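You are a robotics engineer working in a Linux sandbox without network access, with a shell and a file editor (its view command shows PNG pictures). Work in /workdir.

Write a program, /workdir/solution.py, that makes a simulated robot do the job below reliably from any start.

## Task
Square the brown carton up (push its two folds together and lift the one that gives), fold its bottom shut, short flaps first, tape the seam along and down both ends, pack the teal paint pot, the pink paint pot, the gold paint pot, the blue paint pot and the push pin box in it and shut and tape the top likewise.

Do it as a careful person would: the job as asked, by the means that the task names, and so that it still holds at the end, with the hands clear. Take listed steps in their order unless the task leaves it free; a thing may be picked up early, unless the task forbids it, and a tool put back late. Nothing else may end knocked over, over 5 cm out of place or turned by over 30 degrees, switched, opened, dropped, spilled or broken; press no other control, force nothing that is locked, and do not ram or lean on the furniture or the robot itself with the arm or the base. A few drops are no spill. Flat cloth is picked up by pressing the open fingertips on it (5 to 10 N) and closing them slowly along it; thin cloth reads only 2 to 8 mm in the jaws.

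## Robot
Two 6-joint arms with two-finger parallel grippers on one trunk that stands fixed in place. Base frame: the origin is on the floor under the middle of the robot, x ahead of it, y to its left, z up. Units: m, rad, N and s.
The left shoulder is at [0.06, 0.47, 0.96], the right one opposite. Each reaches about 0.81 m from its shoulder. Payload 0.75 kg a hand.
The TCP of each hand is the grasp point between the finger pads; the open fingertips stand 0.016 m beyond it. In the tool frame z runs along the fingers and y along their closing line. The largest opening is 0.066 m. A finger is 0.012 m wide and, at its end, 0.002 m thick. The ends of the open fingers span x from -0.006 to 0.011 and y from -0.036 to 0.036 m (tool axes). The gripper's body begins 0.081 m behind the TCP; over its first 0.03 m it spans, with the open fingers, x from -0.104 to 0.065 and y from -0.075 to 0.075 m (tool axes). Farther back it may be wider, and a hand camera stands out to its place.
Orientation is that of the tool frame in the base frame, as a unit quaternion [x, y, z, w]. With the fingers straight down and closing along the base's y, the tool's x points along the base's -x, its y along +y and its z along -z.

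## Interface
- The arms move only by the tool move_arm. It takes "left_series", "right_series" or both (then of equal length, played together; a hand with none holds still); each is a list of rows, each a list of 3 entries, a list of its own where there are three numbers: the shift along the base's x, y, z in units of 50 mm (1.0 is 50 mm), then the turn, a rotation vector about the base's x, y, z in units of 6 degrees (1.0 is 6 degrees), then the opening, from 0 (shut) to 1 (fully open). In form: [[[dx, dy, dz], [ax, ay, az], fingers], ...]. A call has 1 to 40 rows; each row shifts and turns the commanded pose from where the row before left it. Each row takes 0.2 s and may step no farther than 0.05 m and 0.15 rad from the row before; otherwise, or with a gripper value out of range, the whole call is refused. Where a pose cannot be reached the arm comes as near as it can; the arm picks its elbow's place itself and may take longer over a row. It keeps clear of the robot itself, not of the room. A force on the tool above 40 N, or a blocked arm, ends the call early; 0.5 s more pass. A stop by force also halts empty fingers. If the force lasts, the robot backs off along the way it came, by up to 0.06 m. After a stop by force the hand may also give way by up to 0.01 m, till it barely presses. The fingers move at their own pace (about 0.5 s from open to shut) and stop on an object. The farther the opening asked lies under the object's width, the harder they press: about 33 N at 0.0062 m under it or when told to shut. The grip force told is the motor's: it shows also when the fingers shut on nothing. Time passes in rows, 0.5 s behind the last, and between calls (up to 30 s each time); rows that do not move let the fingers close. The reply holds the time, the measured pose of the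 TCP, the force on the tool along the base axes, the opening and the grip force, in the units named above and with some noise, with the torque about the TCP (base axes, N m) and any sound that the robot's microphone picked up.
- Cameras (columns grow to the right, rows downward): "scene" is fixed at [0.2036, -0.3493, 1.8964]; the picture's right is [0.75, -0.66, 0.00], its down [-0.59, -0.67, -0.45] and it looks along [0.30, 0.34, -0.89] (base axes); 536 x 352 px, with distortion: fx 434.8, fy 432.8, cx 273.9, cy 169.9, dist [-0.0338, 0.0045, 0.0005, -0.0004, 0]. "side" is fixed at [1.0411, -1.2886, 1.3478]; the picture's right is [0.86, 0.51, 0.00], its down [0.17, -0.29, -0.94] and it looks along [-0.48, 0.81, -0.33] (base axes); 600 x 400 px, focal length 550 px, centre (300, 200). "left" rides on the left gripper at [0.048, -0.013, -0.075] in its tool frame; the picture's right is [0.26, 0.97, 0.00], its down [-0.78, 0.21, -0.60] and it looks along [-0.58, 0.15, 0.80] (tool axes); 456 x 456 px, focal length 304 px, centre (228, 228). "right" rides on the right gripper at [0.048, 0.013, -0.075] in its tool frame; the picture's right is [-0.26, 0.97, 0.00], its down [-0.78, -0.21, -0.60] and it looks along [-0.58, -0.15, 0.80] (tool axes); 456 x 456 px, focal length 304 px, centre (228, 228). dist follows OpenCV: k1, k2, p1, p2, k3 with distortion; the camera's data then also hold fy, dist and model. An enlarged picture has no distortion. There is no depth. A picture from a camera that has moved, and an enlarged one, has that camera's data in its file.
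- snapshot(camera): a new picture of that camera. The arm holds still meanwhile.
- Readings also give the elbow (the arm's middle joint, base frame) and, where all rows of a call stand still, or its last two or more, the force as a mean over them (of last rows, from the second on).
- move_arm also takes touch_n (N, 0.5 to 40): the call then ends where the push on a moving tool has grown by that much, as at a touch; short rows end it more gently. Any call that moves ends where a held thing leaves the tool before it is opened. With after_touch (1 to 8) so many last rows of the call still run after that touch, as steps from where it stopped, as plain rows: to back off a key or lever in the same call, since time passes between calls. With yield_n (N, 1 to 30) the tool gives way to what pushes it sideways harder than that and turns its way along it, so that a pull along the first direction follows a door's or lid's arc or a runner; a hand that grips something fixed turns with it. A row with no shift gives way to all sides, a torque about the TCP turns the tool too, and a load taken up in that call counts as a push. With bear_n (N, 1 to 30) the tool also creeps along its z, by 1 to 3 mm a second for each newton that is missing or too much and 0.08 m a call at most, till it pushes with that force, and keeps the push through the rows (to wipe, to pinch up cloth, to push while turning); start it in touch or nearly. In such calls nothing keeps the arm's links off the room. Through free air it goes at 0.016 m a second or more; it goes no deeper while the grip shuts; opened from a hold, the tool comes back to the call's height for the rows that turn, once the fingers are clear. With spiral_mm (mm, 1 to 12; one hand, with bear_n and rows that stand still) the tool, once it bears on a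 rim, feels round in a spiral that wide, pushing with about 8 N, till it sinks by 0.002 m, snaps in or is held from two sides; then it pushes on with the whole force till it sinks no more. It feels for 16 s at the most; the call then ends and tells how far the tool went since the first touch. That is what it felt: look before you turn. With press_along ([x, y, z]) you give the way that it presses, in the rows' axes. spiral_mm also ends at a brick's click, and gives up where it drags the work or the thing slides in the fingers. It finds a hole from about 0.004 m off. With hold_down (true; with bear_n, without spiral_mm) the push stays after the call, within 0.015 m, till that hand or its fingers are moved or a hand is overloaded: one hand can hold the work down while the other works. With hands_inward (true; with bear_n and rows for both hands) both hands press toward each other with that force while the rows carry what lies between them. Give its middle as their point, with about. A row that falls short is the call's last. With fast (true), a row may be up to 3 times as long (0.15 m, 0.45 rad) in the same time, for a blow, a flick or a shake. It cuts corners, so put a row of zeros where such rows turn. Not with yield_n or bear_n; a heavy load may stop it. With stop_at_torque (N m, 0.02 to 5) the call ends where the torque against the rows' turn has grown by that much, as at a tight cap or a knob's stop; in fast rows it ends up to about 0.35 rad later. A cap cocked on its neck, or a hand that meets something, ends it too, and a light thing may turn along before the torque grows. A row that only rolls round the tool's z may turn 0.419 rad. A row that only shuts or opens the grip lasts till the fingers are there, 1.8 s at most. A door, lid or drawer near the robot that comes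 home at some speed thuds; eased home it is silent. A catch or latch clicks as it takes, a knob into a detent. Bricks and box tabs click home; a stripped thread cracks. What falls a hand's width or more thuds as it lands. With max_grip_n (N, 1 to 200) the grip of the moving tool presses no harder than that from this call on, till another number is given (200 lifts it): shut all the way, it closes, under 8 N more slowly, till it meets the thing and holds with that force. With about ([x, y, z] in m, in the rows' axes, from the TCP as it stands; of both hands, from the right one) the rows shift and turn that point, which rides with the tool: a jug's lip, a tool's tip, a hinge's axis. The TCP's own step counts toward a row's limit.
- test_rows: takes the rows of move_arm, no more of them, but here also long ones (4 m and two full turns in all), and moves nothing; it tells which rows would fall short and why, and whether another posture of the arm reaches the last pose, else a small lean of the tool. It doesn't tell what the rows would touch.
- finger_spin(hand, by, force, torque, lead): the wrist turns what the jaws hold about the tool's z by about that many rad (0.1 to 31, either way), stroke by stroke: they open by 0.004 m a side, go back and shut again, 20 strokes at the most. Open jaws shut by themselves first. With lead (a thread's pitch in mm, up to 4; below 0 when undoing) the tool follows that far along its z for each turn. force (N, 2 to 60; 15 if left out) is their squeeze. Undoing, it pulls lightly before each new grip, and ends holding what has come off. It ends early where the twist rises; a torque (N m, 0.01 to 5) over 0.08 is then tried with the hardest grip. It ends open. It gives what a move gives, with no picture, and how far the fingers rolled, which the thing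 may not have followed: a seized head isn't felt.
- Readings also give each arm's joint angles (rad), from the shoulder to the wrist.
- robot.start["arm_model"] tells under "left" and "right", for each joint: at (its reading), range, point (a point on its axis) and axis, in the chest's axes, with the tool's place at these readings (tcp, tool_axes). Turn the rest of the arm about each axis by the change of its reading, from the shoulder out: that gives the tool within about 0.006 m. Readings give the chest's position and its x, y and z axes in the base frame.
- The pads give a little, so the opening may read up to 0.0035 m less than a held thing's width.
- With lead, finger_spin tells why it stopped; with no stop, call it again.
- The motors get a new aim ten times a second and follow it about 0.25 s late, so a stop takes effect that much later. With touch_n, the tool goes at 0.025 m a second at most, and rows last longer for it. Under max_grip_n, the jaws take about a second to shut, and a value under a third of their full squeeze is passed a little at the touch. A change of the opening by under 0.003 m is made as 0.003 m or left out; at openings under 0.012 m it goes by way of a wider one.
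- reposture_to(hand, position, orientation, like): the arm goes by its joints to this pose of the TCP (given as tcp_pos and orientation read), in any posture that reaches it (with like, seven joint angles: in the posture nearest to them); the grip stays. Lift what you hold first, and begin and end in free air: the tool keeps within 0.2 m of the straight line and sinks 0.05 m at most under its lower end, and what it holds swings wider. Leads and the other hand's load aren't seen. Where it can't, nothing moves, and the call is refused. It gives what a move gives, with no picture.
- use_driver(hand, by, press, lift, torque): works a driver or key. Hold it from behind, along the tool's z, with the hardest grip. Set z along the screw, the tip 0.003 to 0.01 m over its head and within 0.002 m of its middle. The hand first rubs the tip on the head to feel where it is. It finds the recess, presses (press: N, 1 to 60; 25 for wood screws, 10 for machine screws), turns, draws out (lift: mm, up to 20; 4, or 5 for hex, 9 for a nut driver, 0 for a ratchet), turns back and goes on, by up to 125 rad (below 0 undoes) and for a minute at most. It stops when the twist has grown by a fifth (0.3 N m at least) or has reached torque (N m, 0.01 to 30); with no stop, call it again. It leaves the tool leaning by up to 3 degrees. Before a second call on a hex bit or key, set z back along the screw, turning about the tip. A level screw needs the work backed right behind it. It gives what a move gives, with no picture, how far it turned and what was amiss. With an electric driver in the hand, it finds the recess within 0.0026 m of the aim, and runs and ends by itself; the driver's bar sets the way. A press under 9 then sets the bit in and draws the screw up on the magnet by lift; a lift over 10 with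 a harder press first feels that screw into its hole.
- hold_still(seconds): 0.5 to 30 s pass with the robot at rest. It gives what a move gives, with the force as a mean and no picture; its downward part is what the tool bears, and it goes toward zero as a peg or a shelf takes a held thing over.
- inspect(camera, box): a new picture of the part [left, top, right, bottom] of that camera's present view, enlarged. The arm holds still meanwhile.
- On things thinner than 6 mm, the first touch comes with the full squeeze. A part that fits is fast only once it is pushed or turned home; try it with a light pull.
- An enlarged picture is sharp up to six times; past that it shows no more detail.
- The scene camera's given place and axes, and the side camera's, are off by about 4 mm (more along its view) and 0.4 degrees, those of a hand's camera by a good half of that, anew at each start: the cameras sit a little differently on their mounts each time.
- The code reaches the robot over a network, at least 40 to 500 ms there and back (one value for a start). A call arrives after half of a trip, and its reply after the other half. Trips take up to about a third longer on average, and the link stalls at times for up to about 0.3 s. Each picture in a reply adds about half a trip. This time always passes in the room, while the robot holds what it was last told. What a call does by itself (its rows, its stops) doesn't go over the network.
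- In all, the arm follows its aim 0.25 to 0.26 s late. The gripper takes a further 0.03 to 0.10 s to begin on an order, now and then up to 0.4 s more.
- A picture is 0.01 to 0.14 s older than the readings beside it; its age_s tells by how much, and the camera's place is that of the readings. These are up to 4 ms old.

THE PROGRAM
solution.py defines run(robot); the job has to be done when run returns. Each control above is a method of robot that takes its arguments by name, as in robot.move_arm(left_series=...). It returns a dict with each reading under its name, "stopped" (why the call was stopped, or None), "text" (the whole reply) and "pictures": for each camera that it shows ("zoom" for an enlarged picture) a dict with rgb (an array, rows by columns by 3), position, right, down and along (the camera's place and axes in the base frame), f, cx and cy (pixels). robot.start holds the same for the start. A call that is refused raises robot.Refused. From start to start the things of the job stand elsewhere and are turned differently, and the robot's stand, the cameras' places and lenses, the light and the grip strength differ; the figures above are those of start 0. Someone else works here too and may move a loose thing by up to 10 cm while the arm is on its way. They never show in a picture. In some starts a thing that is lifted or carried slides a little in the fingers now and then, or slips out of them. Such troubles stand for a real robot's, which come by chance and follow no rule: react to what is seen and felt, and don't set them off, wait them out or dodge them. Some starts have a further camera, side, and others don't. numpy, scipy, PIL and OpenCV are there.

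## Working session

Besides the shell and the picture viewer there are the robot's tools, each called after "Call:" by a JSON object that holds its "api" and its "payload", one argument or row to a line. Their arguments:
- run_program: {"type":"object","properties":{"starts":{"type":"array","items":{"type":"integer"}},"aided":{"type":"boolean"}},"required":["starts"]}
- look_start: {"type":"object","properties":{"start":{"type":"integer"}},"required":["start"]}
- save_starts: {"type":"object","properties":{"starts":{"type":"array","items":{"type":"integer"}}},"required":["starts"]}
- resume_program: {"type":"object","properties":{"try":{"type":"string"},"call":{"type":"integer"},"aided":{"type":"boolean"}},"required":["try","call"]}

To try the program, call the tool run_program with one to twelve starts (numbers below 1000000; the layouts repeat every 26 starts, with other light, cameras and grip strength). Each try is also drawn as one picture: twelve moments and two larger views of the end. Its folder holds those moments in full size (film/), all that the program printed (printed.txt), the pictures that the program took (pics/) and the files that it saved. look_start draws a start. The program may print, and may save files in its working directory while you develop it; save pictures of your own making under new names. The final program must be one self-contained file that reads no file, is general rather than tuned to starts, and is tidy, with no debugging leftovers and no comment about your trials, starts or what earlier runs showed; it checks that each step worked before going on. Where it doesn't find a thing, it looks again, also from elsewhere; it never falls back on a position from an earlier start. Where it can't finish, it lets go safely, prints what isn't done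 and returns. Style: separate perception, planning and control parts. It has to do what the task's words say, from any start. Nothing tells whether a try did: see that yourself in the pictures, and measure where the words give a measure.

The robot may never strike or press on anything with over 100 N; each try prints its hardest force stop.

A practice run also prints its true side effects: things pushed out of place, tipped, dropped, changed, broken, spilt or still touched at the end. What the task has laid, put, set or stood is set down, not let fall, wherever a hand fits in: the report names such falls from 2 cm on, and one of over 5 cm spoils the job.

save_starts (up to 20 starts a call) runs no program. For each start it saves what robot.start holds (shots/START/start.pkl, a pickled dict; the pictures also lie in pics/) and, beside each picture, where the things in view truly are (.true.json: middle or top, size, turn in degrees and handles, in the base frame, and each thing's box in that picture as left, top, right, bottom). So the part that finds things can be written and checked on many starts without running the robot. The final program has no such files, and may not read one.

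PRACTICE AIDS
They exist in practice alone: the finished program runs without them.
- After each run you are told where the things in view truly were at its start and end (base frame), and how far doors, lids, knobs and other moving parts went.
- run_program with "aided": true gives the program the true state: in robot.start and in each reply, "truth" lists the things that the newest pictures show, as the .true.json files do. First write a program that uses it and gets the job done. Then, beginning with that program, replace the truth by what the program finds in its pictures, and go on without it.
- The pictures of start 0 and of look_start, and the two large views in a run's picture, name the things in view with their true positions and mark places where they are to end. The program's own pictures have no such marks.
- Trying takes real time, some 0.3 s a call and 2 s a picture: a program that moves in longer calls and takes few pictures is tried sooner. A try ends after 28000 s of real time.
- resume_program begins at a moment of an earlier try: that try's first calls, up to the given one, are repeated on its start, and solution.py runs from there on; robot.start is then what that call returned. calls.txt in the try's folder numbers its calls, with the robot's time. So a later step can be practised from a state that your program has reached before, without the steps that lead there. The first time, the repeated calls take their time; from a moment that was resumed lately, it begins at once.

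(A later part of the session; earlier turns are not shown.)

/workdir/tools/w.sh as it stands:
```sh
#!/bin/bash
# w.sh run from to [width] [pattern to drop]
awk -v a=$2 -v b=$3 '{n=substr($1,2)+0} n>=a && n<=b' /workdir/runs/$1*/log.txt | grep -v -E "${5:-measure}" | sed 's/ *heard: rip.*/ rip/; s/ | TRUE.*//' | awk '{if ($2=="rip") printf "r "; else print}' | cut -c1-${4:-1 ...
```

```bash
cd /workdir && sed -n 1,330p src/j_job.py
```

```text
# ======================================================================================
# Control: the steps of the job
# ======================================================================================

CLAMP = 10.0
RELEASE_OPENING = 0.061
ALL_FLAPS = {(wall, end): 0.06 for wall in WALLS for end in (BOTTOM, TOP)}
BOTTOM_FLAPS = [(wall, BOTTOM) for wall in WALLS]


class Job(Handler):

    def __init__(self, robot):
        super().__init__(robot)
        self.gun_place, self.gun_left, self.taped = None, None, set()

    def make_room(self):
        start = self.carton.wall_frame("front")
        gap = start.gap_to(flat_carton(*FLAT_PLACE, self.world.table).wall_frame("front"))
        swept = [cuboid((-0.105, -0.01, -0.124), (0.255, 0.1, 0.124), frame=start.moved(gap * share)) for share in (0.1, 0.4, 0.7, 1)]
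        self.clear_space(WORK_SPACE + swept)

    def lay_straight(self):
        """Slides the flat carton to where both hands get at its folds."""
        goal = flat_carton(*FLAT_PLACE, self.world.table)

        def done():
            gap = self.carton.pose.gap_to(goal.pose)
            return np.linalg.norm(gap[:2]) < 0.02 and abs(gap[5]) < rad(4)

        def slide():
            ways = self.approach(CARTON, lambda: self.plan_both(
                lambda hand: sliding_ways(self.carton, goal, hand), 0, ["table"], [CARTON]), 0)
            self.rig.follow({arm: way[:1] for arm, way in ways.items()})
            self.rig.press({arm: -UP * 6 for arm in ways})
            self.rig.follow({arm: way[1:-1] for arm, way in ways.items()}, 0.008)
            self.rig.press({arm: NO_PUSH for arm in ways})
            self.rig.follow({arm: way[-1:] for arm, way in ways.items()})
            self.world.put(goal)
            self.look_again(CARTON, *self.arms)

        self.persist("laying the carton straight", done, slide)

    def open_out(self):
        """Pushes the two folds together and lifts the one that gives."""
        slants = itertools.cycle(np.radians((39, 34, 42)))

        def squeeze():
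            self.lay_straight()
            slant = next(slants)
            ways = self.approach(CARTON, lambda: self.plan_both(
                lambda hand: [(0, fold_way(self.carton, hand, slant))], FOLD_OPENING, ["table"], [CARTON], EITHER_ROLL[:1]), FOLD_OPENING)
            flat, across = self.carton, self.carton.wall_frame("front").R[:, 0]
            self.rig.follow({arm: way[:1] for arm, way in ways.items()}, 0.012)
            self.rig.follow({arm: way[1:2] for arm, way in ways.items()}, 0.004, pushes={arm: -UP * 2 for arm in ways})
            self.rig.press({self.left: -UP * 7})
            went = level(self.rig.bear({self.right: -across * 5 - UP * 2})[self.right])
            self.rig.press({self.left: across * 9 - UP * 7, self.right: -across * 9 - UP})
            ways[self.right] = [pose.shifted(went) for pose in ways[self.right]]
            for reached, corner in enumerate(SQUARING[1:], 2):
                force = np.interp(corner, (rad(16), rad(42)), (15, 3))
                self.rig.follow({arm: [way[reached]] for arm, way in ways.items()}, 0.005,
                                pushes={self.left: across * force - UP * 7, self.right: -across * force})
                if rad(20) < corner < rad(50) and not -0.016 < self.rig.spread() < 0.007:
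                    break
            self.rig.wait(2)
            self.rig.follow({arm: way[reached:0:-1][:5] for arm, way in ways.items()}, pushes={arm: NO_PUSH for arm in ways})
            self.rig.follow({self.left: [self.left.target.shifted(UP * 0.03 - across * 0.03)],
                             self.right: [self.right.target.shifted(UP * 0.01 + across * 0.05)]})
            self.world.put(flat.changed(corner=rad(32)))
            self.look_again(CARTON, *self.arms, corner=0.15, or_else=[flat])

        self.persist("opening the carton out", lambda: self.carton.corner > rad(22), squeeze, 5)

    def stand_up(self):
        """Lifts the carton by its upper bottom flap and stands it on its open top."""
        def lift():
            self.park(self.left)
            pinch, lifted, over, landing, end, clear = self.approach(CARTON, lambda: {
                self.right: self.plan(self.right, raising_ways(self.carton), RAISE_OPENING, without=[CARTON])}, RAISE_OPENING)[self.right]
            lying = self.carton
            self.rig.follow({self.right: [pinch]})
            self.right.opening = 0
            self.rig.follow({self.right: [pinch, lifted]}, 0.03)
            self.rig.wait(3)
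            self.rig.follow({self.right: [over]})
            self.rig.follow({self.right: [landing, end]}, 0.006)
            self.rig.grip({self.right: PINCH_OPENING})
            self.rig.follow({self.right: [clear]})
            self.world.put(standing_carton(*STAND_PLACE, self.world.table, HUNG_CORNER))
            self.look_again(CARTON, self.right, corner=0.2, flaps=ALL_FLAPS, or_else=[lying])

        self.persist("standing the carton up", lambda: self.carton.pose.R[2, 2] > 0.9, lift)

    def steer(self, walls, place, bends=()):
        """Takes the carton by two opposite upright flaps, bends it to some corner angles and carries it to a place."""
        def plan():
            cartons = carried(self.carton, place, bends)
            return self.plan_both(lambda hand: steering_ways(cartons, wall_for(cartons[-1], walls, hand)), PINCH_OPENING, without=[CARTON])

        ways = self.approach(CARTON, plan, PINCH_OPENING, corner=0.05, flaps=ALL_FLAPS)
        self.rig.follow({arm: way[:1] for arm, way in ways.items()})
        self.rig.grip({arm: 0 for arm in ways})
        self.rig.follow({arm: way[1:-1] for arm, way in ways.items()}, 0.012, 0.06)
        self.rig.grip({arm: PINCH_OPENING for arm in ways})
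        self.rig.follow({arm: way[-1:] for arm, way in ways.items()})
        pinched = [(wall, self.carton.upper_end) for wall in walls]
        self.world.put(carried(self.carton, place, bends)[-1].changed(flaps={flap: 0.6 * self.carton.flaps[flap] for flap in pinched}))
        self.look_again(CARTON, *self.arms, corner=0.12, flaps={**ALL_FLAPS, **dict.fromkeys(pinched, 0.12)})

    def clamp(self, paths):
        """Clamps the carton between the hands and leads it through the first row of states from `paths()` that they can follow."""
        def plan():
            for states[:] in paths():
                with contextlib.suppress(NoWay):
                    return self.plan_both(lambda hand: clamping_ways(states, wall_for(states[0], LONG_WALLS, hand)), FULL_OPENING, without=[CARTON])
            raise NoWay("the hands cannot get at the carton's walls")

        def squeeze(carton, down=0):
            return {arm: carton.wall_frame(wall_for(states[0], LONG_WALLS, arm.hand)).R[:, 1] * CLAMP - UP * down for arm in self.arms}

        states = []
        ways = self.approach(CARTON, plan, FULL_OPENING, corner=0.02)
        self.rig.follow({arm: way[:1] for arm, way in ways.items()}, 0.008)
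        self.rig.follow({arm: way[1:2] for arm, way in ways.items()}, 0.002, pushes=squeeze(states[0]))
        for i, carton in enumerate(states[1:], 2):
            self.rig.follow({arm: [way[i]] for arm, way in ways.items()}, 0.01, 0.07, squeeze(carton, 2 * (carton is states[-1])))
            if self.rig.spread() < -0.02:
                raise Trouble("the carton is no longer between the hands")
        self.rig.press({arm: NO_PUSH for arm in ways})
        self.rig.follow({arm: way[-1:] for arm, way in ways.items()})
        self.world.put(states[-1])
        self.look_again(CARTON, *self.arms, corner=0.03, flaps={(wall, self.carton.upper_end): 0.1 for wall in WALLS})

    def bring_to(self, place, within=0.015):
        """Brings the carton to a place (x, y, yaw), unless it is there: by its upper long flaps while these stand up."""
        def there():
            pose = self.carton.pose
            return np.linalg.norm(pose.p[:2] - place[:2]) < within and abs(wrap(2 * (pose.yaw - place[2]))) / 2 < within * 5

        def move():
            if max(self.upper_flaps(LONG_WALLS)) < COVERING:
                self.steer(LONG_WALLS, place)
            else:
                self.clamp(lambda: (slid_to(self.carton.slid(0, 0, skew), place) for skew in np.radians((0, 6, 12, 18, 26))))

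        self.persist("moving the carton", there, move)

    def square_up(self):
        """Opens the flat carton out, stands it up and bends it past square, so that it keeps its shape."""
        self.make_room()
        self.open_out()
        self.stand_up()
        self.persist("bending the carton square", lambda: abs(self.carton.corner - np.pi / 2) < rad(8),
                     lambda: self.steer(SHORT_WALLS, FOLD_PLACE, np.radians((151 if self.carton.corner < np.pi / 2 else 70, 90))))

    # Folding

    def push_flaps(self, ways, pushes, steps):
        """Drives hands through some steps of their ways, each pushing along its own row of directions."""
        for i in steps:
            lag = self.rig.drive({arm: ways[arm][i] for arm in pushes}, {arm: pushes[arm][i] for arm in pushes}, 12)
            if lag > 0.009:
                raise Trouble("the flaps jam")

    def let_spring(self, ways, farthest):
        """Takes the hands back along their ways, and sees how far the flaps, which were bent so far, have sprung back."""
        self.rig.press({arm: NO_PUSH for arm in ways})
        count = min(map(len, ways.values())) * 2 // 3
        self.rig.follow({arm: way[::-1][:count] + [way[-count].shifted(UP * 0.07)] for arm, way in ways.items()})
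        end = self.carton.upper_end
        self.world.put(self.carton.changed(flaps={(wall, end): sprung_back(angle) for wall, angle in farthest.items()}))
        self.look_again(CARTON, *self.arms, corner=0.03, flaps={(wall, end): 0.25 for wall in WALLS})

    def fold_pair(self, walls, farthest):
        """Pushes two opposite upper flaps at once, inward or outward as far as an angle."""
        moving = [(wall, self.carton.upper_end) for wall in walls]
        angles = folding_angles(self.carton, walls, farthest)
        ways = self.approach(CARTON, lambda: self.plan_both(
            lambda hand: folding_ways(self.carton, wall_for(self.carton, walls, hand), angles), 0, walls, moving),
            0, corner=0.03, flaps={flap: 0.1 for flap in moving})
        self.rig.follow({arm: way[:1] for arm, way in ways.items()}, 0.012)
        pushes = {arm: folding_pushes(self.carton, wall_for(self.carton, walls, arm.hand), angles) for arm in ways}
        self.push_flaps(ways, pushes, range(1, len(angles)))
        self.let_spring(ways, {wall: farthest for wall in walls})

    def press_shut(self, arm, bracing=None):
        """Pushes the long flap on a hand's side shut and holds it. Gives that way. The other hand may brace the carton."""
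        wall, other = wall_for(self.carton, LONG_WALLS, arm.hand), self.rig.other(arm)
        flap, angles = (wall, self.carton.upper_end), folding_angles(self.carton, [wall], np.pi / 2)
        way = self.approach(CARTON, lambda: {arm: self.plan(
            arm, folding_ways(self.carton, wall, angles), 0, WALLS, [(each, flap[1]) for each in SHORT_WALLS + (wall,)], other.balls)},
            0, flaps={flap: 0.2})[arm]
        self.rig.follow({arm: way[:1]}, 0.012)
        pushes = {arm: folding_pushes(self.carton, wall, angles)}
        if bracing is not None:
            pushes[other] = [bracing] * len(way)
        self.push_flaps({arm: way, other: [other.target] * len(way)}, pushes, range(1, len(way)))
        self.rig.press({**dict.fromkeys(pushes, NO_PUSH), arm: -UP * 12}, 6)
        self.world.put(self.carton.changed(flaps={flap: np.pi / 2}))
        return way

    def fold_long_flaps(self):
        """The left hand rolls one long flap over while the right holds the short ones down, and then shuts the other."""
        end, left, right = self.carton.upper_end, self.left, self.right
        first, second = (wall_for(self.carton, LONG_WALLS, hand) for hand in HANDS)
        moving = [(wall, end) for wall in SHORT_WALLS + (first,)]

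        def plan():
            angles = np.linspace(self.carton.flaps[first, end], ROLLED, 7)
            return self.plan_both(lambda hand: rolling_ways(self.carton, first, angles) if hand == "left"
                                  else holding_ways(self.carton, second, len(angles)), (ROLL_OPENING, FULL_OPENING), SHORT_WALLS, moving)

        ways = self.approach(CARTON, plan, (ROLL_OPENING, FULL_OPENING), corner=0.03, flaps={(wall, end): 0.1 for wall in WALLS})
        self.rig.follow({left: ways[left][:1]}, 0.012)
        self.rig.grip({left: 0})
        self.rig.drive({right: ways[right][0]}, {right: -UP}, 8)
        self.rig.follow({left: ways[left][1:-1]}, 0.006)
        self.rig.follow({right: ways[right][-1:]}, pushes={right: NO_PUSH})
        self.world.put(self.carton.changed(flaps={**dict.fromkeys(moving, rad(88)), (first, end): ROLLED}))
        shutting = self.press_shut(right, self.carton.wall_frame(first).R[:, 1])
        self.rig.grip({left: ROLL_OPENING / 2})
        self.rig.follow({left: ways[left][-1:]})
        self.world.put(self.carton.changed(flaps={(first, end): sprung_back(ROLLED)}))
        return {right: shutting}

    def fold_shut(self):
        """Folds the upper flaps, the short ones first. Over the packed things these cannot be bent as far."""
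        def short_flaps():
            self.bring_to(FOLD_PLACE)
            self.fold_pair(SHORT_WALLS, rad(128 if self.world.packed else 142))

        def long_flaps():
            self.bring_to(WORK_PLACE)
            angles = dict(zip(self.arms, self.upper_flaps(wall_for(self.carton, LONG_WALLS, hand) for hand in HANDS)))
            ways = self.fold_long_flaps() if max(angles.values()) < COVERING else {}
            for arm in sorted(set(self.arms) - set(ways), key=angles.get, reverse=True):
                ways[arm] = self.press_shut(arm)
            self.let_spring(ways, dict.fromkeys(LONG_WALLS, np.pi / 2))

        self.clear_space(WORK_SPACE)
        self.persist("folding the short flaps", lambda: min(self.upper_flaps(SHORT_WALLS)) > rad(64)
                     or max(self.upper_flaps(LONG_WALLS)) > COVERING, short_flaps)
        self.persist("folding the long flaps", lambda: min(self.upper_flaps(LONG_WALLS)) > FOLDED, long_flaps)

    def turn_over(self):
        """Rolls the carton over in the air and sets it down on its bottom."""
        def paths():
            for skew, sense in itertools.product(np.radians((6, 12, 0, 18)), (1, -1)):
                yield overturned(self.carton.slid(0, 0, skew), self.world.table, sense)

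        def roll_over():
            self.bring_to(WORK_PLACE, 0.05)
            self.clamp(paths)

        self.clear_space(WORK_SPACE)
        self.persist("turning the carton over", lambda: self.carton.upper_end == TOP, roll_over)

    # Packing

    def packing_room(self, arm, opening, *touching):
        return self.room(arm, opening, ("table",) + touching, BOTTOM_FLAPS)

    def packing_grips(self, arm, name):
        """The leans and rolls of the tool with which a thing goes into the carton easily, best first."""
        thing, options = self.world[name], []
        for lean, roll in itertools.product(np.radians((14, 20) if name == PINS else (26, 32)), EITHER_ROLL):
            hold = (grasp(thing, lean, thing.pose.yaw + np.pi / 2) @ roll).inverse() @ thing.pose
            room = self.packing_room(arm, RELEASE_OPENING, name).carrying(filling(thing.changed(hold).boxes()))
            options += [(score, lean, roll) for score, _ in ranked_ways(room, packing_ways(self.carton, name, hold), None, 0.002, AS_GIVEN, 1)]
        if not options:
            raise Trouble(f"there is no room for the {name}")
        return [option[1:] for option in sorted(options, key=lambda option: -option[0])]

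    def put_in(self, name):
        arm = self.arm_for(name)
        self.park(self.rig.other(arm))
        grips = self.packing_grips(arm, name)

        def pick():
            for lean, roll in grips:
                with contextlib.suppress(NoWay):
                    return {arm: self.plan(arm, grasp_ways(self.world[name], lean), FULL_OPENING, ["table"], [name], rolls=(roll,))}
            raise NoWay(f"the {name} cannot be taken as it has to be")

        def lower():
            return {arm: self.plan(arm, packing_ways(self.carton, name, arm.hold), RELEASE_OPENING, ["table"], BOTTOM_FLAPS, least=0.001, rolls=AS_GIVEN)}

        try:
            grip, = self.approach(name, pick, FULL_OPENING)[arm]
        except NoWay:
            return self.shift_item(name, WORK_SPACE + self.world[name].boxes())
        self.take(arm, name, grip)
        self.rig.follow({arm: [grip.shifted(UP * 0.06)]})
        arm.check_hold()
        self.travel(arm, lower()[arm][0])
        self.look_at_load(arm)
        down, = self.approach(CARTON, lower, 0, flaps={(wall, TOP): 0.04 for wall in WALLS})[arm]
        above = arm.target
        try:
            self.rig.follow({arm: [above.moved(above.gap_to(down) * 0.7)]})
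            self.rig.settle(arm)
            self.rig.follow({arm: [down]}, 0.008, pushes={arm: -UP * 1.5})
            if arm.pose.p[2] - down.p[2] > 0.012:
                raise Trouble(f"the {name} does not reach the carton's floor")
            self.release(arm, RELEASE_OPENING, self.carton.floor.p[2])
        finally:
            self.rig.follow({arm: [above]}, pushes={arm: NO_PUSH})
        self.look_inside(arm, name)

    def nudge(self, name):
        pot = self.world[name]
        arm = self.left if pot.pose.p[1] < self.carton.pose.p[1] else self.right
        self.park(self.rig.other(arm))
        start, end, above = self.approach(CARTON, lambda: {arm: self.plan(
            arm, nudging_ways(self.carton, self.world[name]), 0, ["table", name], BOTTOM_FLAPS, least=0)}, 0)[arm]
        try:
            self.rig.follow({arm: [start]})
            self.rig.settle(arm)
            self.rig.grip({arm: FULL_OPENING})
            self.rig.follow({arm: [end]}, 0.005, pushes={arm: unit(end.p - start.p)})
        finally:
            arm.opening = 0.04
            self.rig.follow({arm: [start, above]}, pushes={arm: NO_PUSH})
        along = self.carton.floor.inverse()(self.world[name].pose.p)[0]
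        self.world.put(self.world[name].slid(*self.carton.floor.R[:2, 0] * (math.copysign(POT_CORNER, along) - along), 0))
        self.look_inside(arm, name)
```

```bash
cd /workdir && sed -n 331,561p src/j_job.py; cat src/k_run.py; cat dev/harness.py dev/all.py
```

```text
    def open_wide(self):
        """Sees to it that the carton stands at its place for packing, with its long flaps bent outward."""
        self.bring_to(PACK_PLACE, 0.03)
        self.persist("bending the long flaps outward", lambda: max(self.upper_flaps(LONG_WALLS)) < rad(-14),
                     lambda: self.fold_pair(LONG_WALLS, rad(-47)))

    def pack(self):
        def put_in():
            self.open_wide()
            self.put_in(name)

        for name in ITEMS:
            self.persist(f"packing the {name}", lambda: self.carton.holds(self.world[name]), put_in, 5)
            self.world.packed.add(name)
            if name in POTS:
                self.persist(f"pushing the {name} into its corner", lambda: abs(self.carton.floor.inverse()(
                    self.world[name].pose.p)[0]) > POT_CORNER - 0.009, lambda: self.nudge(name))

    # Taping

    def take_gun(self):
        """Grips the gun's handle lightly, so that the gun swings nose down as it is raised, and then firmly."""
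        arm = self.right
        way = self.approach(GUN, lambda: {arm: self.plan(
            arm, raising_gun_ways(self.world[GUN]), GUN_OPENING, ["table"], [GUN], rolls=AS_GIVEN)}, GUN_OPENING)[arm]
        lying = self.world[GUN].pose
        if self.gun_place is None or self.gun_left is not None and np.linalg.norm(lying.p - self.gun_left) > 0.025:
            self.gun_place = lying
        self.gun_left = None
        self.rig.follow({arm: [way[0].shifted(UP * 0.009)]}, 0.012)
        for opening in (0.038, 0.03, 0.03):
            self.rig.grip({arm: opening})
            self.rig.touch_down(arm)
            self.rig.grip({arm: 0}, 30)
            if arm.width < DEEP_GRIP:
                break
        if not (fits_in(GUN, arm.width) and arm.width < DEEP_GRIP):
            raise Trouble("the fingers did not shut deep round the gun's handle")
        way = [pose.shifted(UP * (arm.pose.p[2] - way[0].p[2])) for pose in way]
        self.rig.grip({arm: 0}, 10)
        self.rig.follow({arm: way[1:-1]}, 0.012, pushes={arm: UP * 2})
        self.rig.grip({arm: 0})
        arm.take_up(GUN, GUN_HOLD)
        self.rig.follow({arm: way[-1:]}, 0.012, pushes={arm: NO_PUSH})
        arm.check_hold()

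    def look_at_gun(self, *views):
        """Measures how the gun lies in the right hand, with the scene camera and in some further views."""
        arm, best = self.right, 0.28
        arm.check_hold()
        pose = arm.pose @ arm.hold
        views = [view for view in views if view] + [self.rig.scene_view(pose((0.03, 0, 0)), 0.22)]
        for swivel in (0, 0.12, -0.12, 0.27, -0.27):
            guess = Thing(GUN, pose.turned(arm.pose.R[:, 1] * swivel, arm.pose.p))
            gun, fit = measure(views, guess, self.around(), guess.slips_in(arm.pose, 0.007, 0.08, 0.06))
            if fit.share > best:
                arm.take_up(GUN, arm.pose.inverse() @ gun.pose)
                best = fit.share + 0.05
            if best > 0.6:
                break

    def put_back(self, arm):
        """Sets the gun's nose down where it lay and lets it swing flat."""
        if arm.held != GUN:
            return super().put_back(arm)

        def plan():
            way = best_way(self.room(arm, touching=["table"]).carrying(NO_LOAD), lowering_gun_ways(self.gun_place, arm.hold), arm.goal, rolls=AS_GIVEN)
            if way is None:
                raise Trouble("the gun cannot be put back")
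            return way

        arm.take_up(GUN, GUN_HOLD)
        self.travel(arm, plan()[0])
        self.look_at_gun()
        way = plan()
        self.travel(arm, way[0])
        self.rig.follow({arm: way[1:2]}, 0.008)
        arm.check_hold()
        arm.unload()
        self.rig.grip({arm: 0}, 10)
        self.rig.follow({arm: way[2:-1]}, 0.012)
        self.rig.grip({arm: GUN_OPENING})
        self.rig.follow({arm: way[-1:]})
        self.world.put(Thing(GUN, self.gun_place))
        self.gun_left = self.look_again(GUN, arm).pose.p

    def gun_balls(self, seam, places):
        """The balls that the right arm and the gun fill at some places of the seam."""
        arm = self.right
        q = arm.linkage.joints([seam.gun_at(place) @ arm.hold.inverse() for place in places])
        if not joint_margin(q).min() > 0:
            raise Trouble("the gun cannot be led along the seam")
        middles, radii = arm.linkage.balls(q, arm.width, arm.load)
        return middles.reshape(-1, 3), np.tile(radii, len(q))

    def set_roller(self, seam, place, by_way_of):
        """Leads the roller, just clear of the carton, by some places to another, and presses it on there."""
        arm = self.right
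        first, *rest = (seam.gun_at(each, 0.008) @ arm.hold.inverse() for each in by_way_of)
        self.rig.follow({arm: [first]}, 0.004, pushes={arm: NO_PUSH})
        self.rig.follow({arm: rest or [first]}, 0.008)
        self.rig.follow({arm: [seam.gun_at(place) @ arm.hold.inverse()]}, 0.003, pushes={arm: seam.push(place)})

    def true_up(self, seam, place):
        """Lifts the roller, which has just been measured near a place, and sets it squarely on the seam. Gives its true place."""
        middle, _, onward = seam.at(place)
        place += (self.right.pose(self.right.contact) - middle) @ onward
        self.set_roller(seam, place, [place])
        return place

    def roll_tape(self, seam, start, end):
        """Draws the pressed roller over a face of the carton, step by step from where it is found to be.

        The gun rocks in the fingers as it is pressed, so its hold is corrected by where the face lies.
        """
        arm, pull, aside, sunk, place = self.right, 1.0, 0.0, 0.0, start
        (_, outward, onward), across = seam.at(start), seam.frame.R[:, 1]
        for _ in range(int((end - start) / 0.008) + 3):
            arm.check_hold()
            gone = arm.pose(arm.contact) - seam.at(start)[0]
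            place, sunk = max(place, start + gone @ onward), sunk - gone @ outward
            if sunk > 0.035:
                raise Trouble("the carton gives way under the roller")
            arm.take_up(GUN, arm.hold.shifted(-outward @ arm.pose.R * (gone @ outward)))
            if place > end - 0.004:
                return
            self.rig.follow({arm: [seam.gun_at(min(place + 0.016, end)) @ arm.hold.inverse()]}, 0.008,
                            pushes={arm: onward * pull + across * aside + seam.push(start)})
            pull = np.clip(pull + 0.4 * arm.missing(onward)[1], 0, 6)
            aside = np.clip(aside + 0.4 * arm.missing(across)[1], -2.5, 2.5)
        raise Trouble("the gun sticks")

    def tip_gun(self, seam, drooping):
        """Lifts the roller off at the near edge and tips the gun back about it, which makes it sink into another hold."""
        arm = self.right
        sinking = arm.hold.gap_to(drooping)
        first, *rest = (seam.gun_at(place, 0.008) @ arm.hold.moved(sinking * share).inverse()
                        for place, share in zip(np.linspace(Seam.TIP, Seam.FLAT, 8), np.linspace(0, 1, 8)))
        self.rig.follow({arm: [first]}, 0.004, pushes={arm: NO_PUSH})
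        arm.take_up(GUN, drooping)
        self.rig.follow({arm: rest}, 0.012)
        self.look_at_gun()

    def look_along(self, seam):
        """Measures the hanging gun with the left hand's camera, which looks along the seam."""
        roll = self.right.pose(self.right.hold((0.07, 0, 0)))
        self.look_at_gun(self.glance(self.left, roll, 0.3, 0.15, leaning(seam.frame.R[:, 0], rad(65))))

    def tape_stroke(self):
        """Holds the flaps shut with the left hand and draws the tape up the far end, along the seam and down the near end."""
        left, right, end = self.left, self.right, self.carton.upper_end
        flaps = [(wall, end) for wall in WALLS]
        seam = Seam(self.carton)
        self.travel(right, seam.gun_at(Seam.START, 0.045).shifted(UP * 0.02) @ right.hold.inverse())
        self.look_along(seam)
        hanging = right.hold
        astride = self.approach(CARTON, lambda: {left: self.plan(
            left, astride_ways(Seam(self.carton)), FULL_OPENING, WALLS, flaps, self.gun_balls(Seam(self.carton), (Seam.START, -0.12, Seam.CAUGHT)))},
            FULL_OPENING, flaps={(wall, end): 0.1 for wall in LONG_WALLS})[left]
        if min(self.upper_flaps(LONG_WALLS)) < FOLDED - rad(3) or np.linalg.norm(Seam(self.carton).frame.p - seam.frame.p) > 0.015:
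            raise Trouble("the carton does not stand ready for taping")
        self.rig.follow({left: astride}, 0.008, pushes={left: -UP * 8})
        self.rig.press({left: -UP * HOLD_DOWN})
        self.world.put(self.carton.changed(flaps=dict.fromkeys(flaps, np.pi / 2)))
        self.glimpse(CARTON, left, corner=0.02)
        seam = Seam(self.carton)
        self.set_roller(seam, Seam.START, [Seam.START - 0.008])
        self.roll_tape(seam, Seam.START, -Seam.WALL - 0.006)
        right.take_up(GUN, hanging @ GUN_PUSHED)
        self.set_roller(seam, Seam.LANDING, np.linspace(-Seam.WALL, Seam.LANDING, 6))
        self.roll_tape(seam, Seam.LANDING, Seam.CAUGHT)

        self.rig.press({left: NO_PUSH})
        self.rig.follow({left: [backed(left.target, 0.04)]})
        self.look_along(seam)
        way = self.plan(left, side_hold_ways(seam), 0, WALLS, flaps, self.gun_balls(seam, (*np.linspace(Seam.CAUGHT, Seam.TIP, 5), Seam.FLAT, Seam.END)))
        self.travel(left, way[0], 0)
        self.rig.follow({left: way[1:]}, 0.008)
        self.rig.press({left: -UP * HOLD_DOWN})
        self.glimpse(CARTON, left)
        seam = Seam(self.carton)
        self.roll_tape(seam, self.true_up(seam, Seam.CAUGHT), Seam.TIP)
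        self.tip_gun(seam, hanging @ GUN_DROOP)
        self.set_roller(seam, Seam.WALL + 0.02, np.linspace(Seam.FLAT, Seam.WALL + 0.02, 5))
        self.roll_tape(seam, Seam.WALL + 0.02, Seam.WALL + 0.031)
        self.look_at_gun()
        self.roll_tape(seam, self.true_up(seam, Seam.WALL + 0.031), Seam.END)
        self.rig.follow({right: [seam.gun_at(Seam.END, 0.008) @ right.hold.inverse()]}, 0.004, pushes={right: NO_PUSH})
        self.rig.follow({right: [pose @ right.hold.inverse() for pose in seam.parting()]}, 0.012)
        self.rig.press({left: NO_PUSH})
        self.rig.follow({left: way[:1]})

    def tape_holds(self, arm):
        """Looks with a hand's camera at whether the tape lies along its half of the seam and down that end."""
        frame, side = Seam(self.carton).frame, -1 if arm is self.left else 1
        points = frame([(side * x, 0, 0) for x in np.arange(0, 0.1, 0.01)] + [(side * Seam.FLAT, 0, -z) for z in np.arange(0.015, 0.036, 0.004)])
        shown = tape_shown(self.rig.scene_view(frame.p, 0.2), points, frame.R[:, 1]) & (frame.p[2] - points[:, 2] < 0.005)
        for seed in range(3):
            view = self.glance(arm, frame((side * 0.09, 0, -0.02)), 0.3, 0.1 + 0.1 * seed, leaning(-side * frame.R[:, 0], rad(50)), seed)
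            if view is not None:
                shown |= tape_shown(view, points, frame.R[:, 1])
            if shown.all():
                break
        return shown.all()

    def tape(self):
        """Tapes the upper seam and puts the gun back."""
        end = self.carton.upper_end

        def attempt():
            self.fold_shut()
            self.bring_to(WORK_PLACE, 0.025)
            self.persist("taking the gun", lambda: self.right.held == GUN, self.take_gun, 4)
            self.tape_stroke()
            self.put_back(self.right)
            self.park()
            self.look_again(CARTON, flaps={(wall, end): 0.1 for wall in LONG_WALLS})
            for arm in self.arms:
                if min(self.upper_flaps(LONG_WALLS)) < rad(80) or not self.tape_holds(arm):
                    raise Trouble("the tape does not lie all along the seam and down both ends")
                self.park(arm)
            self.taped.add(end)

        self.persist("taping the seam", lambda: end in self.taped, attempt)

    def steps(self):
        return [("finding the things", self.survey), ("squaring the carton up", self.square_up),
                ("folding the bottom shut", self.fold_shut), ("taping the bottom", self.tape),
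                ("turning the carton over", self.turn_over), ("packing", self.pack),
                ("folding the top shut", self.fold_shut), ("taping the top", self.tape)]


def run(robot):
    job = Job(robot)
    steps = job.steps()
    try:
        while steps:
            steps[0][1]()
            print("done:", steps.pop(0)[0])
    except Trouble as trouble:
        print(f"stopped, as {trouble}. Not done: {', '.join(what for what, _ in steps)}")
        try:
            job.back_off()
        except Trouble as further:
            print(f"the hands could not be cleared: {further}")


# ---------------------------------------------------------------- development harness
import builtins, glob, io, pickle, time, traceback
np.set_printoptions(precision=3, suppress=True, linewidth=200)
CALLS = [0]; TRUE = {}; REC = []; JOB = [None]
def print(*a):
    with open('log.txt', 'a') as f: builtins.print(f'#{CALLS[0]}', *a, file=f)
def mm(v): return ' '.join(f'{x*1e3:.1f}' for x in np.ravel(v))
def m0(v): return ' '.join(f'{x*1e3:.0f}' for x in np.ravel(v))
def dg(v): return ' '.join(f'{math.degrees(x):.1f}' for x in np.ravel(v))
def angles():
    t = TRUE.get('brown carton inside', {})
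    return 'TRUE ' + ' '.join(n.split()[2][0] + n.split()[3][0].upper() + f"={t['now']:.0f}" for n, t in sorted(TRUE.items()) if 'now' in t and t['fresh'] and abs(t['now']) > 1 and 'back wall' not in n)
class Spy:
    def __init__(s, r): s._r = r; s.start = r.start; s.Refused = r.Refused
    def __getattr__(s, n):
        f = getattr(s._r, n)
        def g(**kw):
            CALLS[0] += 1; r = f(**kw)
            if 'truth' in r:
                for t in TRUE.values(): t['fresh'] = False
                TRUE.update({t['name']: {**t, 'fresh': True} for t in r['truth']})
            ex = [l for l in r['text'].split('\n') if l.startswith('heard')]
            if ex or r.get('stopped'): print('   ', *ex, r.get('stopped') or '')
            if n == 'move_arm' and JOB[0]:
                for a in JOB[0].arms:
                    if a.hand + '_series' in kw:
                        a.read(r); REC.append((CALLS[0], a.hand, a.goal, a.q, a.nominal.joints([a.aim])[0], a.heading, a.push, a.force, r[a.hand + '_wrist_torque'], len(kw[a.hand + '_series'])))
                        if VERBOSE[0]:
                            g = a.target.gap_to(a.pose)
                            print('     ', a.hand[0], 'p', ' '.join(f'{x*1e3:.0f}' for x in a.pose.p), '| off', mm(g[:3]), '|', dg(g[3:]), '| push', a.push.round(0), 'F', a.force.round(0), 'w', mm(a.width))
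                if VERBOSE[0] > 1: print('     ', angles())
            return r
        return g
VERBOSE = [0]
class P(pickle.Pickler):
    def persistent_id(s, o):
        if isinstance(o, Spy): return 'robot'
        if isinstance(o, type) and globals().get(o.__name__) is o: return o.__name__
class U(pickle.Unpickler):
    def persistent_load(s, i): return s.robot if i == 'robot' else globals()[i]
def checkpoint(job, tag):
    with open(f'cp_{tag}_{CALLS[0]}.pkl', 'wb') as f: P(f).dump((job, TRUE))
    print('== checkpoint', tag, '|', angles())
def restore(robot, run, tag):
    f = sorted(glob.glob(f'/workdir/runs/{run}*/cp_{tag}_*.pkl'))[0]
    u = U(open(f, 'rb')); u.robot = robot; job, t = u.load(); TRUE.update(t); CALLS[0] = int(f.split('_')[-1][:-4]); return job
TNAME = {GUN: 'red tape gun', CARTON: 'brown carton', LEAFLET: 'carton leaflet'}
def compare(thing):
    t = TRUE.get(TNAME.get(thing.name, thing.name))
    if thing.name == CARTON:
        fl = ' '.join(w[0] + 'TB'[e > 0] + f'={math.degrees(a):.0f}' for (w, e), a in sorted(thing.flaps.items()) if abs(a) > .02)
        f = thing.wall_frame('front')
        return f'EST corner {dg(thing.corner)} {fl} front {mm(f.p)} yaw {dg(f.yaw)} | {angles()} front {t and (t["centre"], t["yaw"], t["tilt"])}'
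    return f'EST {thing.name} {mm(thing.pose.p)} yaw {dg(thing.pose.yaw)} TRUE {t and (t["centre"], t["yaw"], t["tilt"], t["fresh"])}'
_measure = measure
def measure(views, thing, *a, **k):
    out, fit = _measure(views, thing, *a, **k)
    if not QUIET[0]: print('   measure', f'share {fit.share:.2f} of {fit.seen}', compare(out))
    if DRAW[0] > 1:
        with open(f'm_{CALLS[0]:03d}_{thing.name[:4]}.pkl', 'wb') as f: P(f).dump((views, thing, a, k, TRUE))
    if DRAW[0]:
        for i, v in enumerate(views):
            im = np.clip(v.rgb[..., ::-1] * 300, 0, 255).astype('uint8').copy()
            o = Outline(v, v.pose, Boxes(out.boxes() + [Box(b.name, b.pose, b.half, None, b.drum) for b in a[0]]))
            if len(o.index):
                for p, inner, d, c in zip(o.pixels, o.inner, *o.search(v, np.full(len(o.index), 4.))):
                    cv2.circle(im, tuple(int(round(x * 8)) for x in p), 10, ((255, 128, 0) if inner else (0, 255, 0)) if abs(d) < 2 and c > .15 else (0, 0, 255), -1, cv2.LINE_AA, 3)
            cv2.imwrite(f'fit_{CALLS[0]:03d}_{thing.name[:4]}{i}.png', im)
    return out, fit
DRAW = [1]
def side(job, point, radius, cam='side'):
    P0 = job.rig.pics.get(cam)
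    if P0 is None: return
    v = View(P0, camera_pose(P0)); px, d = v.project(vec(*point)); k = radius * v.focal / d
    job.rig.robot.inspect(camera=cam, box=[int(x) for x in (*np.clip(px - k, 0, v.size - 20), *np.clip(px + k, 20, v.size))])
def run(robot):
    robot = Spy(robot); t0 = time.process_time()
    if RESUME:
        def clock(run, tag):
            f = sorted(glob.glob(f'/workdir/runs/{run}*/cp_{tag}_*.pkl'))[0]; n = f.split('_')[-1][:-4]
            return [float(l.split()[1]) for l in open(f.rsplit('/', 1)[0] + '/calls.txt') if l.split()[0] == n][0]
        job = restore(robot, *(RESUME if isinstance(RESUME, tuple) else min(RESUME, key=lambda r: abs(clock(*r) - robot.start['clock']))))
    else:
        job = Job(robot); job.rig.pics = {k: v for k, v in robot.start['pictures'].items() if k in ('side', 'scene')}
    JOB[0] = job
    try: trial(job)
    except Exception: print(traceback.format_exc())
    print('end, cpu', round(time.process_time() - t0, 1), angles()); pickle.dump(REC, open('rec.pkl', 'wb'))
angles_ = angles
side_ = side
def gun_truth(G0):
    from scipy.optimize import least_squares
    t = TRUE['red tape gun']; c = vec(*t['centre']); hd = vec(*t['handles'][0]) - c
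    def res(v):
        G = turn(v) @ G0
        return np.r_[(G @ [-.0931, -.0176, 0] - hd) / .0006, (math.degrees(math.acos(np.clip(G[2, 2], -1, 1))) - t['tilt']) / .4, wrap(math.atan2(G[1, 0], G[0, 0]) - rad(t['yaw'])) * math.hypot(G[0, 0], G[1, 0]) / .006, v * .5]
    return Pose(c, turn(least_squares(res, np.zeros(3)).x) @ G0)
def gun_true_(job, seam=None):
    if not TRUE.get('red tape gun', {}).get('fresh'): return ''
    est = job.right.pose @ job.right.hold; g = gun_truth(est.R); h = g.inverse() @ job.right.pose
    out = f'| hold {mm(h.p)} rot {dg(rotvec_of(h.R @ np.diag([1., -1, -1])))}'
    if seam:
        t = TRUE['brown carton']; yaw = rad(t['yaw']); c = vec(*t['centre']); f = Pose.on_level(*c + heading(yaw + np.pi / 2) * (HALF_WIDTH + BOARD / 2) + UP * (LONG_HINGE + BOARD / 2), yaw)
        if np.linalg.norm(f.p - seam.frame.p) > .05: f = Pose.on_level(*c - heading(yaw + np.pi / 2) * (HALF_WIDTH + BOARD / 2) + UP * (LONG_HINGE + BOARD / 2), yaw)
        out = f'| T {m0(f.inverse()(g(ROLLER)))} psi {math.degrees(math.atan2(-g.R[:, 0] @ seam.frame.R[:, 0], -g.R[2, 0])):.0f} C {m0(f.p[:2])} {t["yaw"]:.0f} sw {math.degrees(math.asin(g.R[:, 0] @ seam.frame.R[:, 1])):.1f}/{math.degrees(math.asin(est.R[:, 0] @ seam.frame.R[:, 1])):.1f} grip {m0(f.inverse()(g(GUN_GRIP))[1])}/{m0(seam.frame.inverse()(est(GUN_GRIP))[1])}'
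    else: out += f' EST {mm(job.right.hold.inverse().p)} rot {dg(rotvec_of(job.right.hold.inverse().R @ np.diag([1., -1, -1])))}'
    return out
def _wrap(cls, name, after=None, before=None):
    f = getattr(cls, name)
    def g(self, *a, **k):
        if before: before(self, *a, **k)
        r = f(self, *a, **k)
        if after: after(self, r, *a, **k)
        return r
    setattr(cls, name, g)
def _short(a): return ' '.join(x if isinstance(x, str) else x.hand if isinstance(x, Arm) else '' for x in a)
for _n in 'lay_straight open_out stand_up steer fold_pair fold_long_flaps press_shut clamp take_stock put_in nudge shift_item take_gun tape_stroke put_back back_off search set_roller'.split():
    _wrap(Job, _n, before=lambda s, *a, _n=_n, **k: print('>', _n, _short(a), '|', angles()))
_wrap(Job, 'tape_holds', after=lambda s, r, arm: print('tape_holds', arm.hand, r))
_wrap(Job, 'take_gun', after=lambda s, r: print('gun taken', mm(s.right.width), gun_true_(s)))
_wrap(Job, 'look_at_gun', after=lambda s, r, *a: print('gun seen', r, gun_true_(s)))
_wrap(Job, 'look_at_load', after=lambda s, r, arm: print('hold', mm(arm.hold.p), dg(rotvec_of(arm.hold.R)), mm(arm.width), TRUE.get(arm.held, {}).get('tilt')))
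_wrap(Rig, 'drive', after=lambda s, r, *a: print('     drive', mm(r), [round(float(np.linalg.norm(a.push)), 1) for a in s.arms.values()], angles(), TRUE.get('brown carton', {}).get('centre')))
def _follow(s, r, ways, *a, **k):
    job = JOB[0]
    if s.right in ways and s.right.held == GUN and 'brown carton' in TRUE and True:
        seam = Seam(job.carton)
        if np.linalg.norm(s.right.pose(s.right.contact) - seam.frame.p) < .17:
            print('     tape', m0(seam.frame.inverse()(s.right.pose(s.right.contact))), m0(s.right.width), gun_true_(job, seam))
    elif len(ways) == 2 and np.any(s.left.push) and np.any(s.right.push) and sys._getframe(2).f_code.co_name in ("squeeze", "clamp"):
        t = TRUE.get('brown carton', {})
        print('     span', mm(np.linalg.norm(s.right.pose.p - s.left.pose.p) - np.linalg.norm(s.right.target.p - s.left.target.p)), angles(), t.get('centre'), t.get('tilt'))
import sys
_ts = tape_shown
def tape_shown(view, points, across):
    r = _ts(view, points, across)
    row = points[:, None] + np.outer(np.add.outer((-0.01, 0.01, -0.045, 0.045), (-0.004, 0, 0.004)), across)
    rgb = view.colours_at(view.project(row)[0]).reshape(-1, 4, 3, 3).mean(2); red = rgb[..., 0] - rgb[..., 1]
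    print('   redness', ' '.join(f'{x:.1f}' if ok else '-' for x, ok in zip(red[:, :2].min(1) / red[:, 2:].mean(1), view.shows(row).all(1))))
    with open(f'ts_{CALLS[0]}.pkl', 'wb') as f: P(f).dump((view, points, across))
    return r
_wrap(Rig, 'follow', after=_follow)
TAGS = 'surveyed square bottom btaped over packed top done'.split()
def all_steps(job, first=0, last=8):
    for k, (what, step) in list(enumerate(job.steps()))[first:last]:
        t0 = time.process_time()
        try: step()
        except Trouble:
            print('FAILED', what, traceback.format_exc()); job.back_off(); return
        print('done:', what, 'cpu', round(time.process_time() - t0)); checkpoint(job, TAGS[k])
        if STOCK[0] and k: stock_test(job, k)
STOCK = [0]; QUIET = [0]
_take_stock = Job.take_stock
def take_stock(job):
    QUIET[0] = 1
    try: _take_stock(job)
    finally: QUIET[0] = 0
    print('stock', compare(job.carton))
Job.take_stock = take_stock
def stock_test(job, k):
    job.park(); keep = dict(job.world.things); c = job.carton; t0 = time.process_time()
    job.world.put(c.slid(.03, -.02, .1).changed(flaps={(w, c.upper_end): rad(58 if w == 'front' else 90 if k in (1, 2, 4, 5, 6) else 0) for w in WALLS}))
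    print('STOCK TEST', compare(c))
    try: job.take_stock()
    except Trouble as e: print('stock FAILS', e)
    job.world.things = keep; print('stock cpu', round(time.process_time() - t0))
_drive = Rig.drive
def _drive2(s, *a):
    r = _drive(s, *a); job = JOB[0]
    if r > .009 and sys._getframe(1).f_code.co_name == 'push_flaps':
        print('LAG pictures', angles())
        for a_ in job.arms: s.hand_view(a_)
        s.scene_view(job.carton.pose.p, .12); side(job, job.carton.pose.p + UP * .07, .12)
        with open(f'lag_{CALLS[0]}.pkl', 'wb') as f: P(f).dump((job, TRUE))
    return r
Rig.drive = _drive2
RESUME=None
def trial(job):
    DRAW[0]=0
    all_steps(job)
```

```bash
cd /workdir && tools/w.sh 131_start6 40 215 170 'measure.*(pot|pin|gun|leaf)' | head -150
```

```text
#50 > shift_item push pin box 
#60 > open_out 
#60 > lay_straight 
#65    measure share 0.95 of 165 EST corner 2.0  front 476.6 -7.5 743.5 yaw -92.0
#77    measure share 0.94 of 129 EST corner 2.0  front 450.9 99.8 743.5 yaw -96.3
#83    measure share 0.93 of 244 EST corner 2.0  front 451.5 99.5 743.5 yaw -96.6
#88      span 14.2 TRUE lW=2 rW=2 [0.456, 0.098, 0.742] 0
#94      span 5.6 TRUE lW=6 rW=6 [0.457, 0.105, 0.742] 0
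#95      span 5.8 TRUE lW=15 rW=15 [0.458, 0.104, 0.742] 0
#96      span 4.2 TRUE lW=28 rW=28 [0.457, 0.104, 0.742] 0
#97      span 7.1 TRUE lW=40 rW=40 [0.457, 0.103, 0.742] 0
#103    measure share 0.29 of 228 EST corner 26.5  front 454.2 102.3 743.5 yaw -96.1
#103    measure share 0.99 of 265 EST corner 5.6  front 453.2 104.3 743.5 yaw -96.9
#103 > lay_straight 
#108    measure share 0.91 of 269 EST corner 5.6  front 453.0 104.3 743.5 yaw -96.8
#111      span 12.1 TRUE lW=6 rW=6 [0.457, 0.103, 0.742] 0
#117      span 2.1 TRUE lW=11 rW=11 [0.459, 0.108, 0.742] 0
#118      span 0.9 TRUE lW=20 rW=20 [0.46, 0.107, 0.742] 0
#119      span -0.8 TRUE lW=33 rW=33 [0.46, 0.106, 0.742] 0
#120      span 3.0 TRUE lW=41 rW=41 [0.46, 0.106, 0.744] 1
#121      span 2.1 TRUE lW=56 rW=56 [0.459, 0.106, 0.746] 1
#122      span 3.9 TRUE lW=69 rW=69 [0.46, 0.108, 0.748] 1
#123      span 4.1 TRUE lW=54 rW=54 [0.462, 0.116, 0.784] 20
#129    measure share 0.96 of 161 EST corner 22.6  front 455.2 103.5 743.5 yaw -96.5
#129    measure share 0.23 of 237 EST corner 3.3  front 450.7 104.4 743.5 yaw -96.2
#129 > stand_up 
#133    measure share 0.83 of 268 EST corner 22.6  front 455.1 102.8 743.5 yaw -96.3
#145    measure share 0.77 of 266 EST corner 29.4 bT=1 bB=2 front 388.8 45.2 864.1 yaw -89.7
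#145    measure share 0.02 of 137 EST corner 23.2  front 452.3 103.2 743.5 yaw -95.2
#145 > steer   
#150    measure share 0.73 of 364 EST corner 30.2 bB=2 fB=2 lT=-2 rB=2 front 386.0 44.6 864.1 yaw -89.5
#163    measure share 0.82 of 448 EST corner 89.0 bT=5 bB=3 fB=2 lT=-2 front 344.9 -59.3 864.1 yaw -57.1
#163 done: squaring the carton up cpu 7
#163 == checkpoint square
#166 > fold_pair  
#171    measure share 0.70 of 520 EST corner 89.8 bT=5 bB=3 fB=2 lT=-2 front 344.2 -59.0 864.1 yaw -58.1
#179      drive 2.5 [0.0, 0.0] TRUE bB=-9 lT=-1 lW=88 rW=88 [0.343, -0.063, 0.864]
#180      drive 0.9 [0.0, 0.0] TRUE bB=-9 lB=2 lT=-1 lW=87 rW=87 [0.342, -0.063, 0.864]
#182      drive 3.5 [1.5, 1.5] TRUE bB=-9 lB=11 lT=-1 lW=86 rB=9 rW=86 [0.343, -0.063, 0.864]
#184      drive 0.7 [2.8, 3.5] TRUE bB=-9 fB=-2 lB=24 lT=-1 lW=79 rB=16 rW=79 [0.351, -0.055, 0.864]
#186      drive 2.6 [5.1, 3.9] TRUE bB=-9 fB=-12 lB=32 lT=-1 lW=68 rB=18 rW=68 [0.362, -0.044, 0.864]
#188      drive 2.7 [7.7, 4.6] TRUE bB=-10 fB=-20 lB=44 lT=-1 lW=67 rB=28 rW=67 [0.362, -0.043, 0.864]
#192      drive 2.6 [12.0, 8.3] TRUE bB=-19 fB=-30 lB=57 lT=-1 lW=67 rB=44 rW=67 [0.363, -0.043, 0.864]
#195      drive 10.9 [12.0, 12.0] TRUE bB=-27 fB=-34 lB=60 lT=-1 lW=68 rB=54 rW=68 [0.363, -0.042, 0.864]
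#195 LAG pictures TRUE bB=-27 fB=-34 lB=60 lT=-1 lW=68 rB=54 rW=68
#199 trouble with folding the short flaps: the flaps jam
#199 > back_off 
#206 > take_stock 
#210 FAILED folding the bottom shut Traceback (most recent call last):
#210 > back_off 
```

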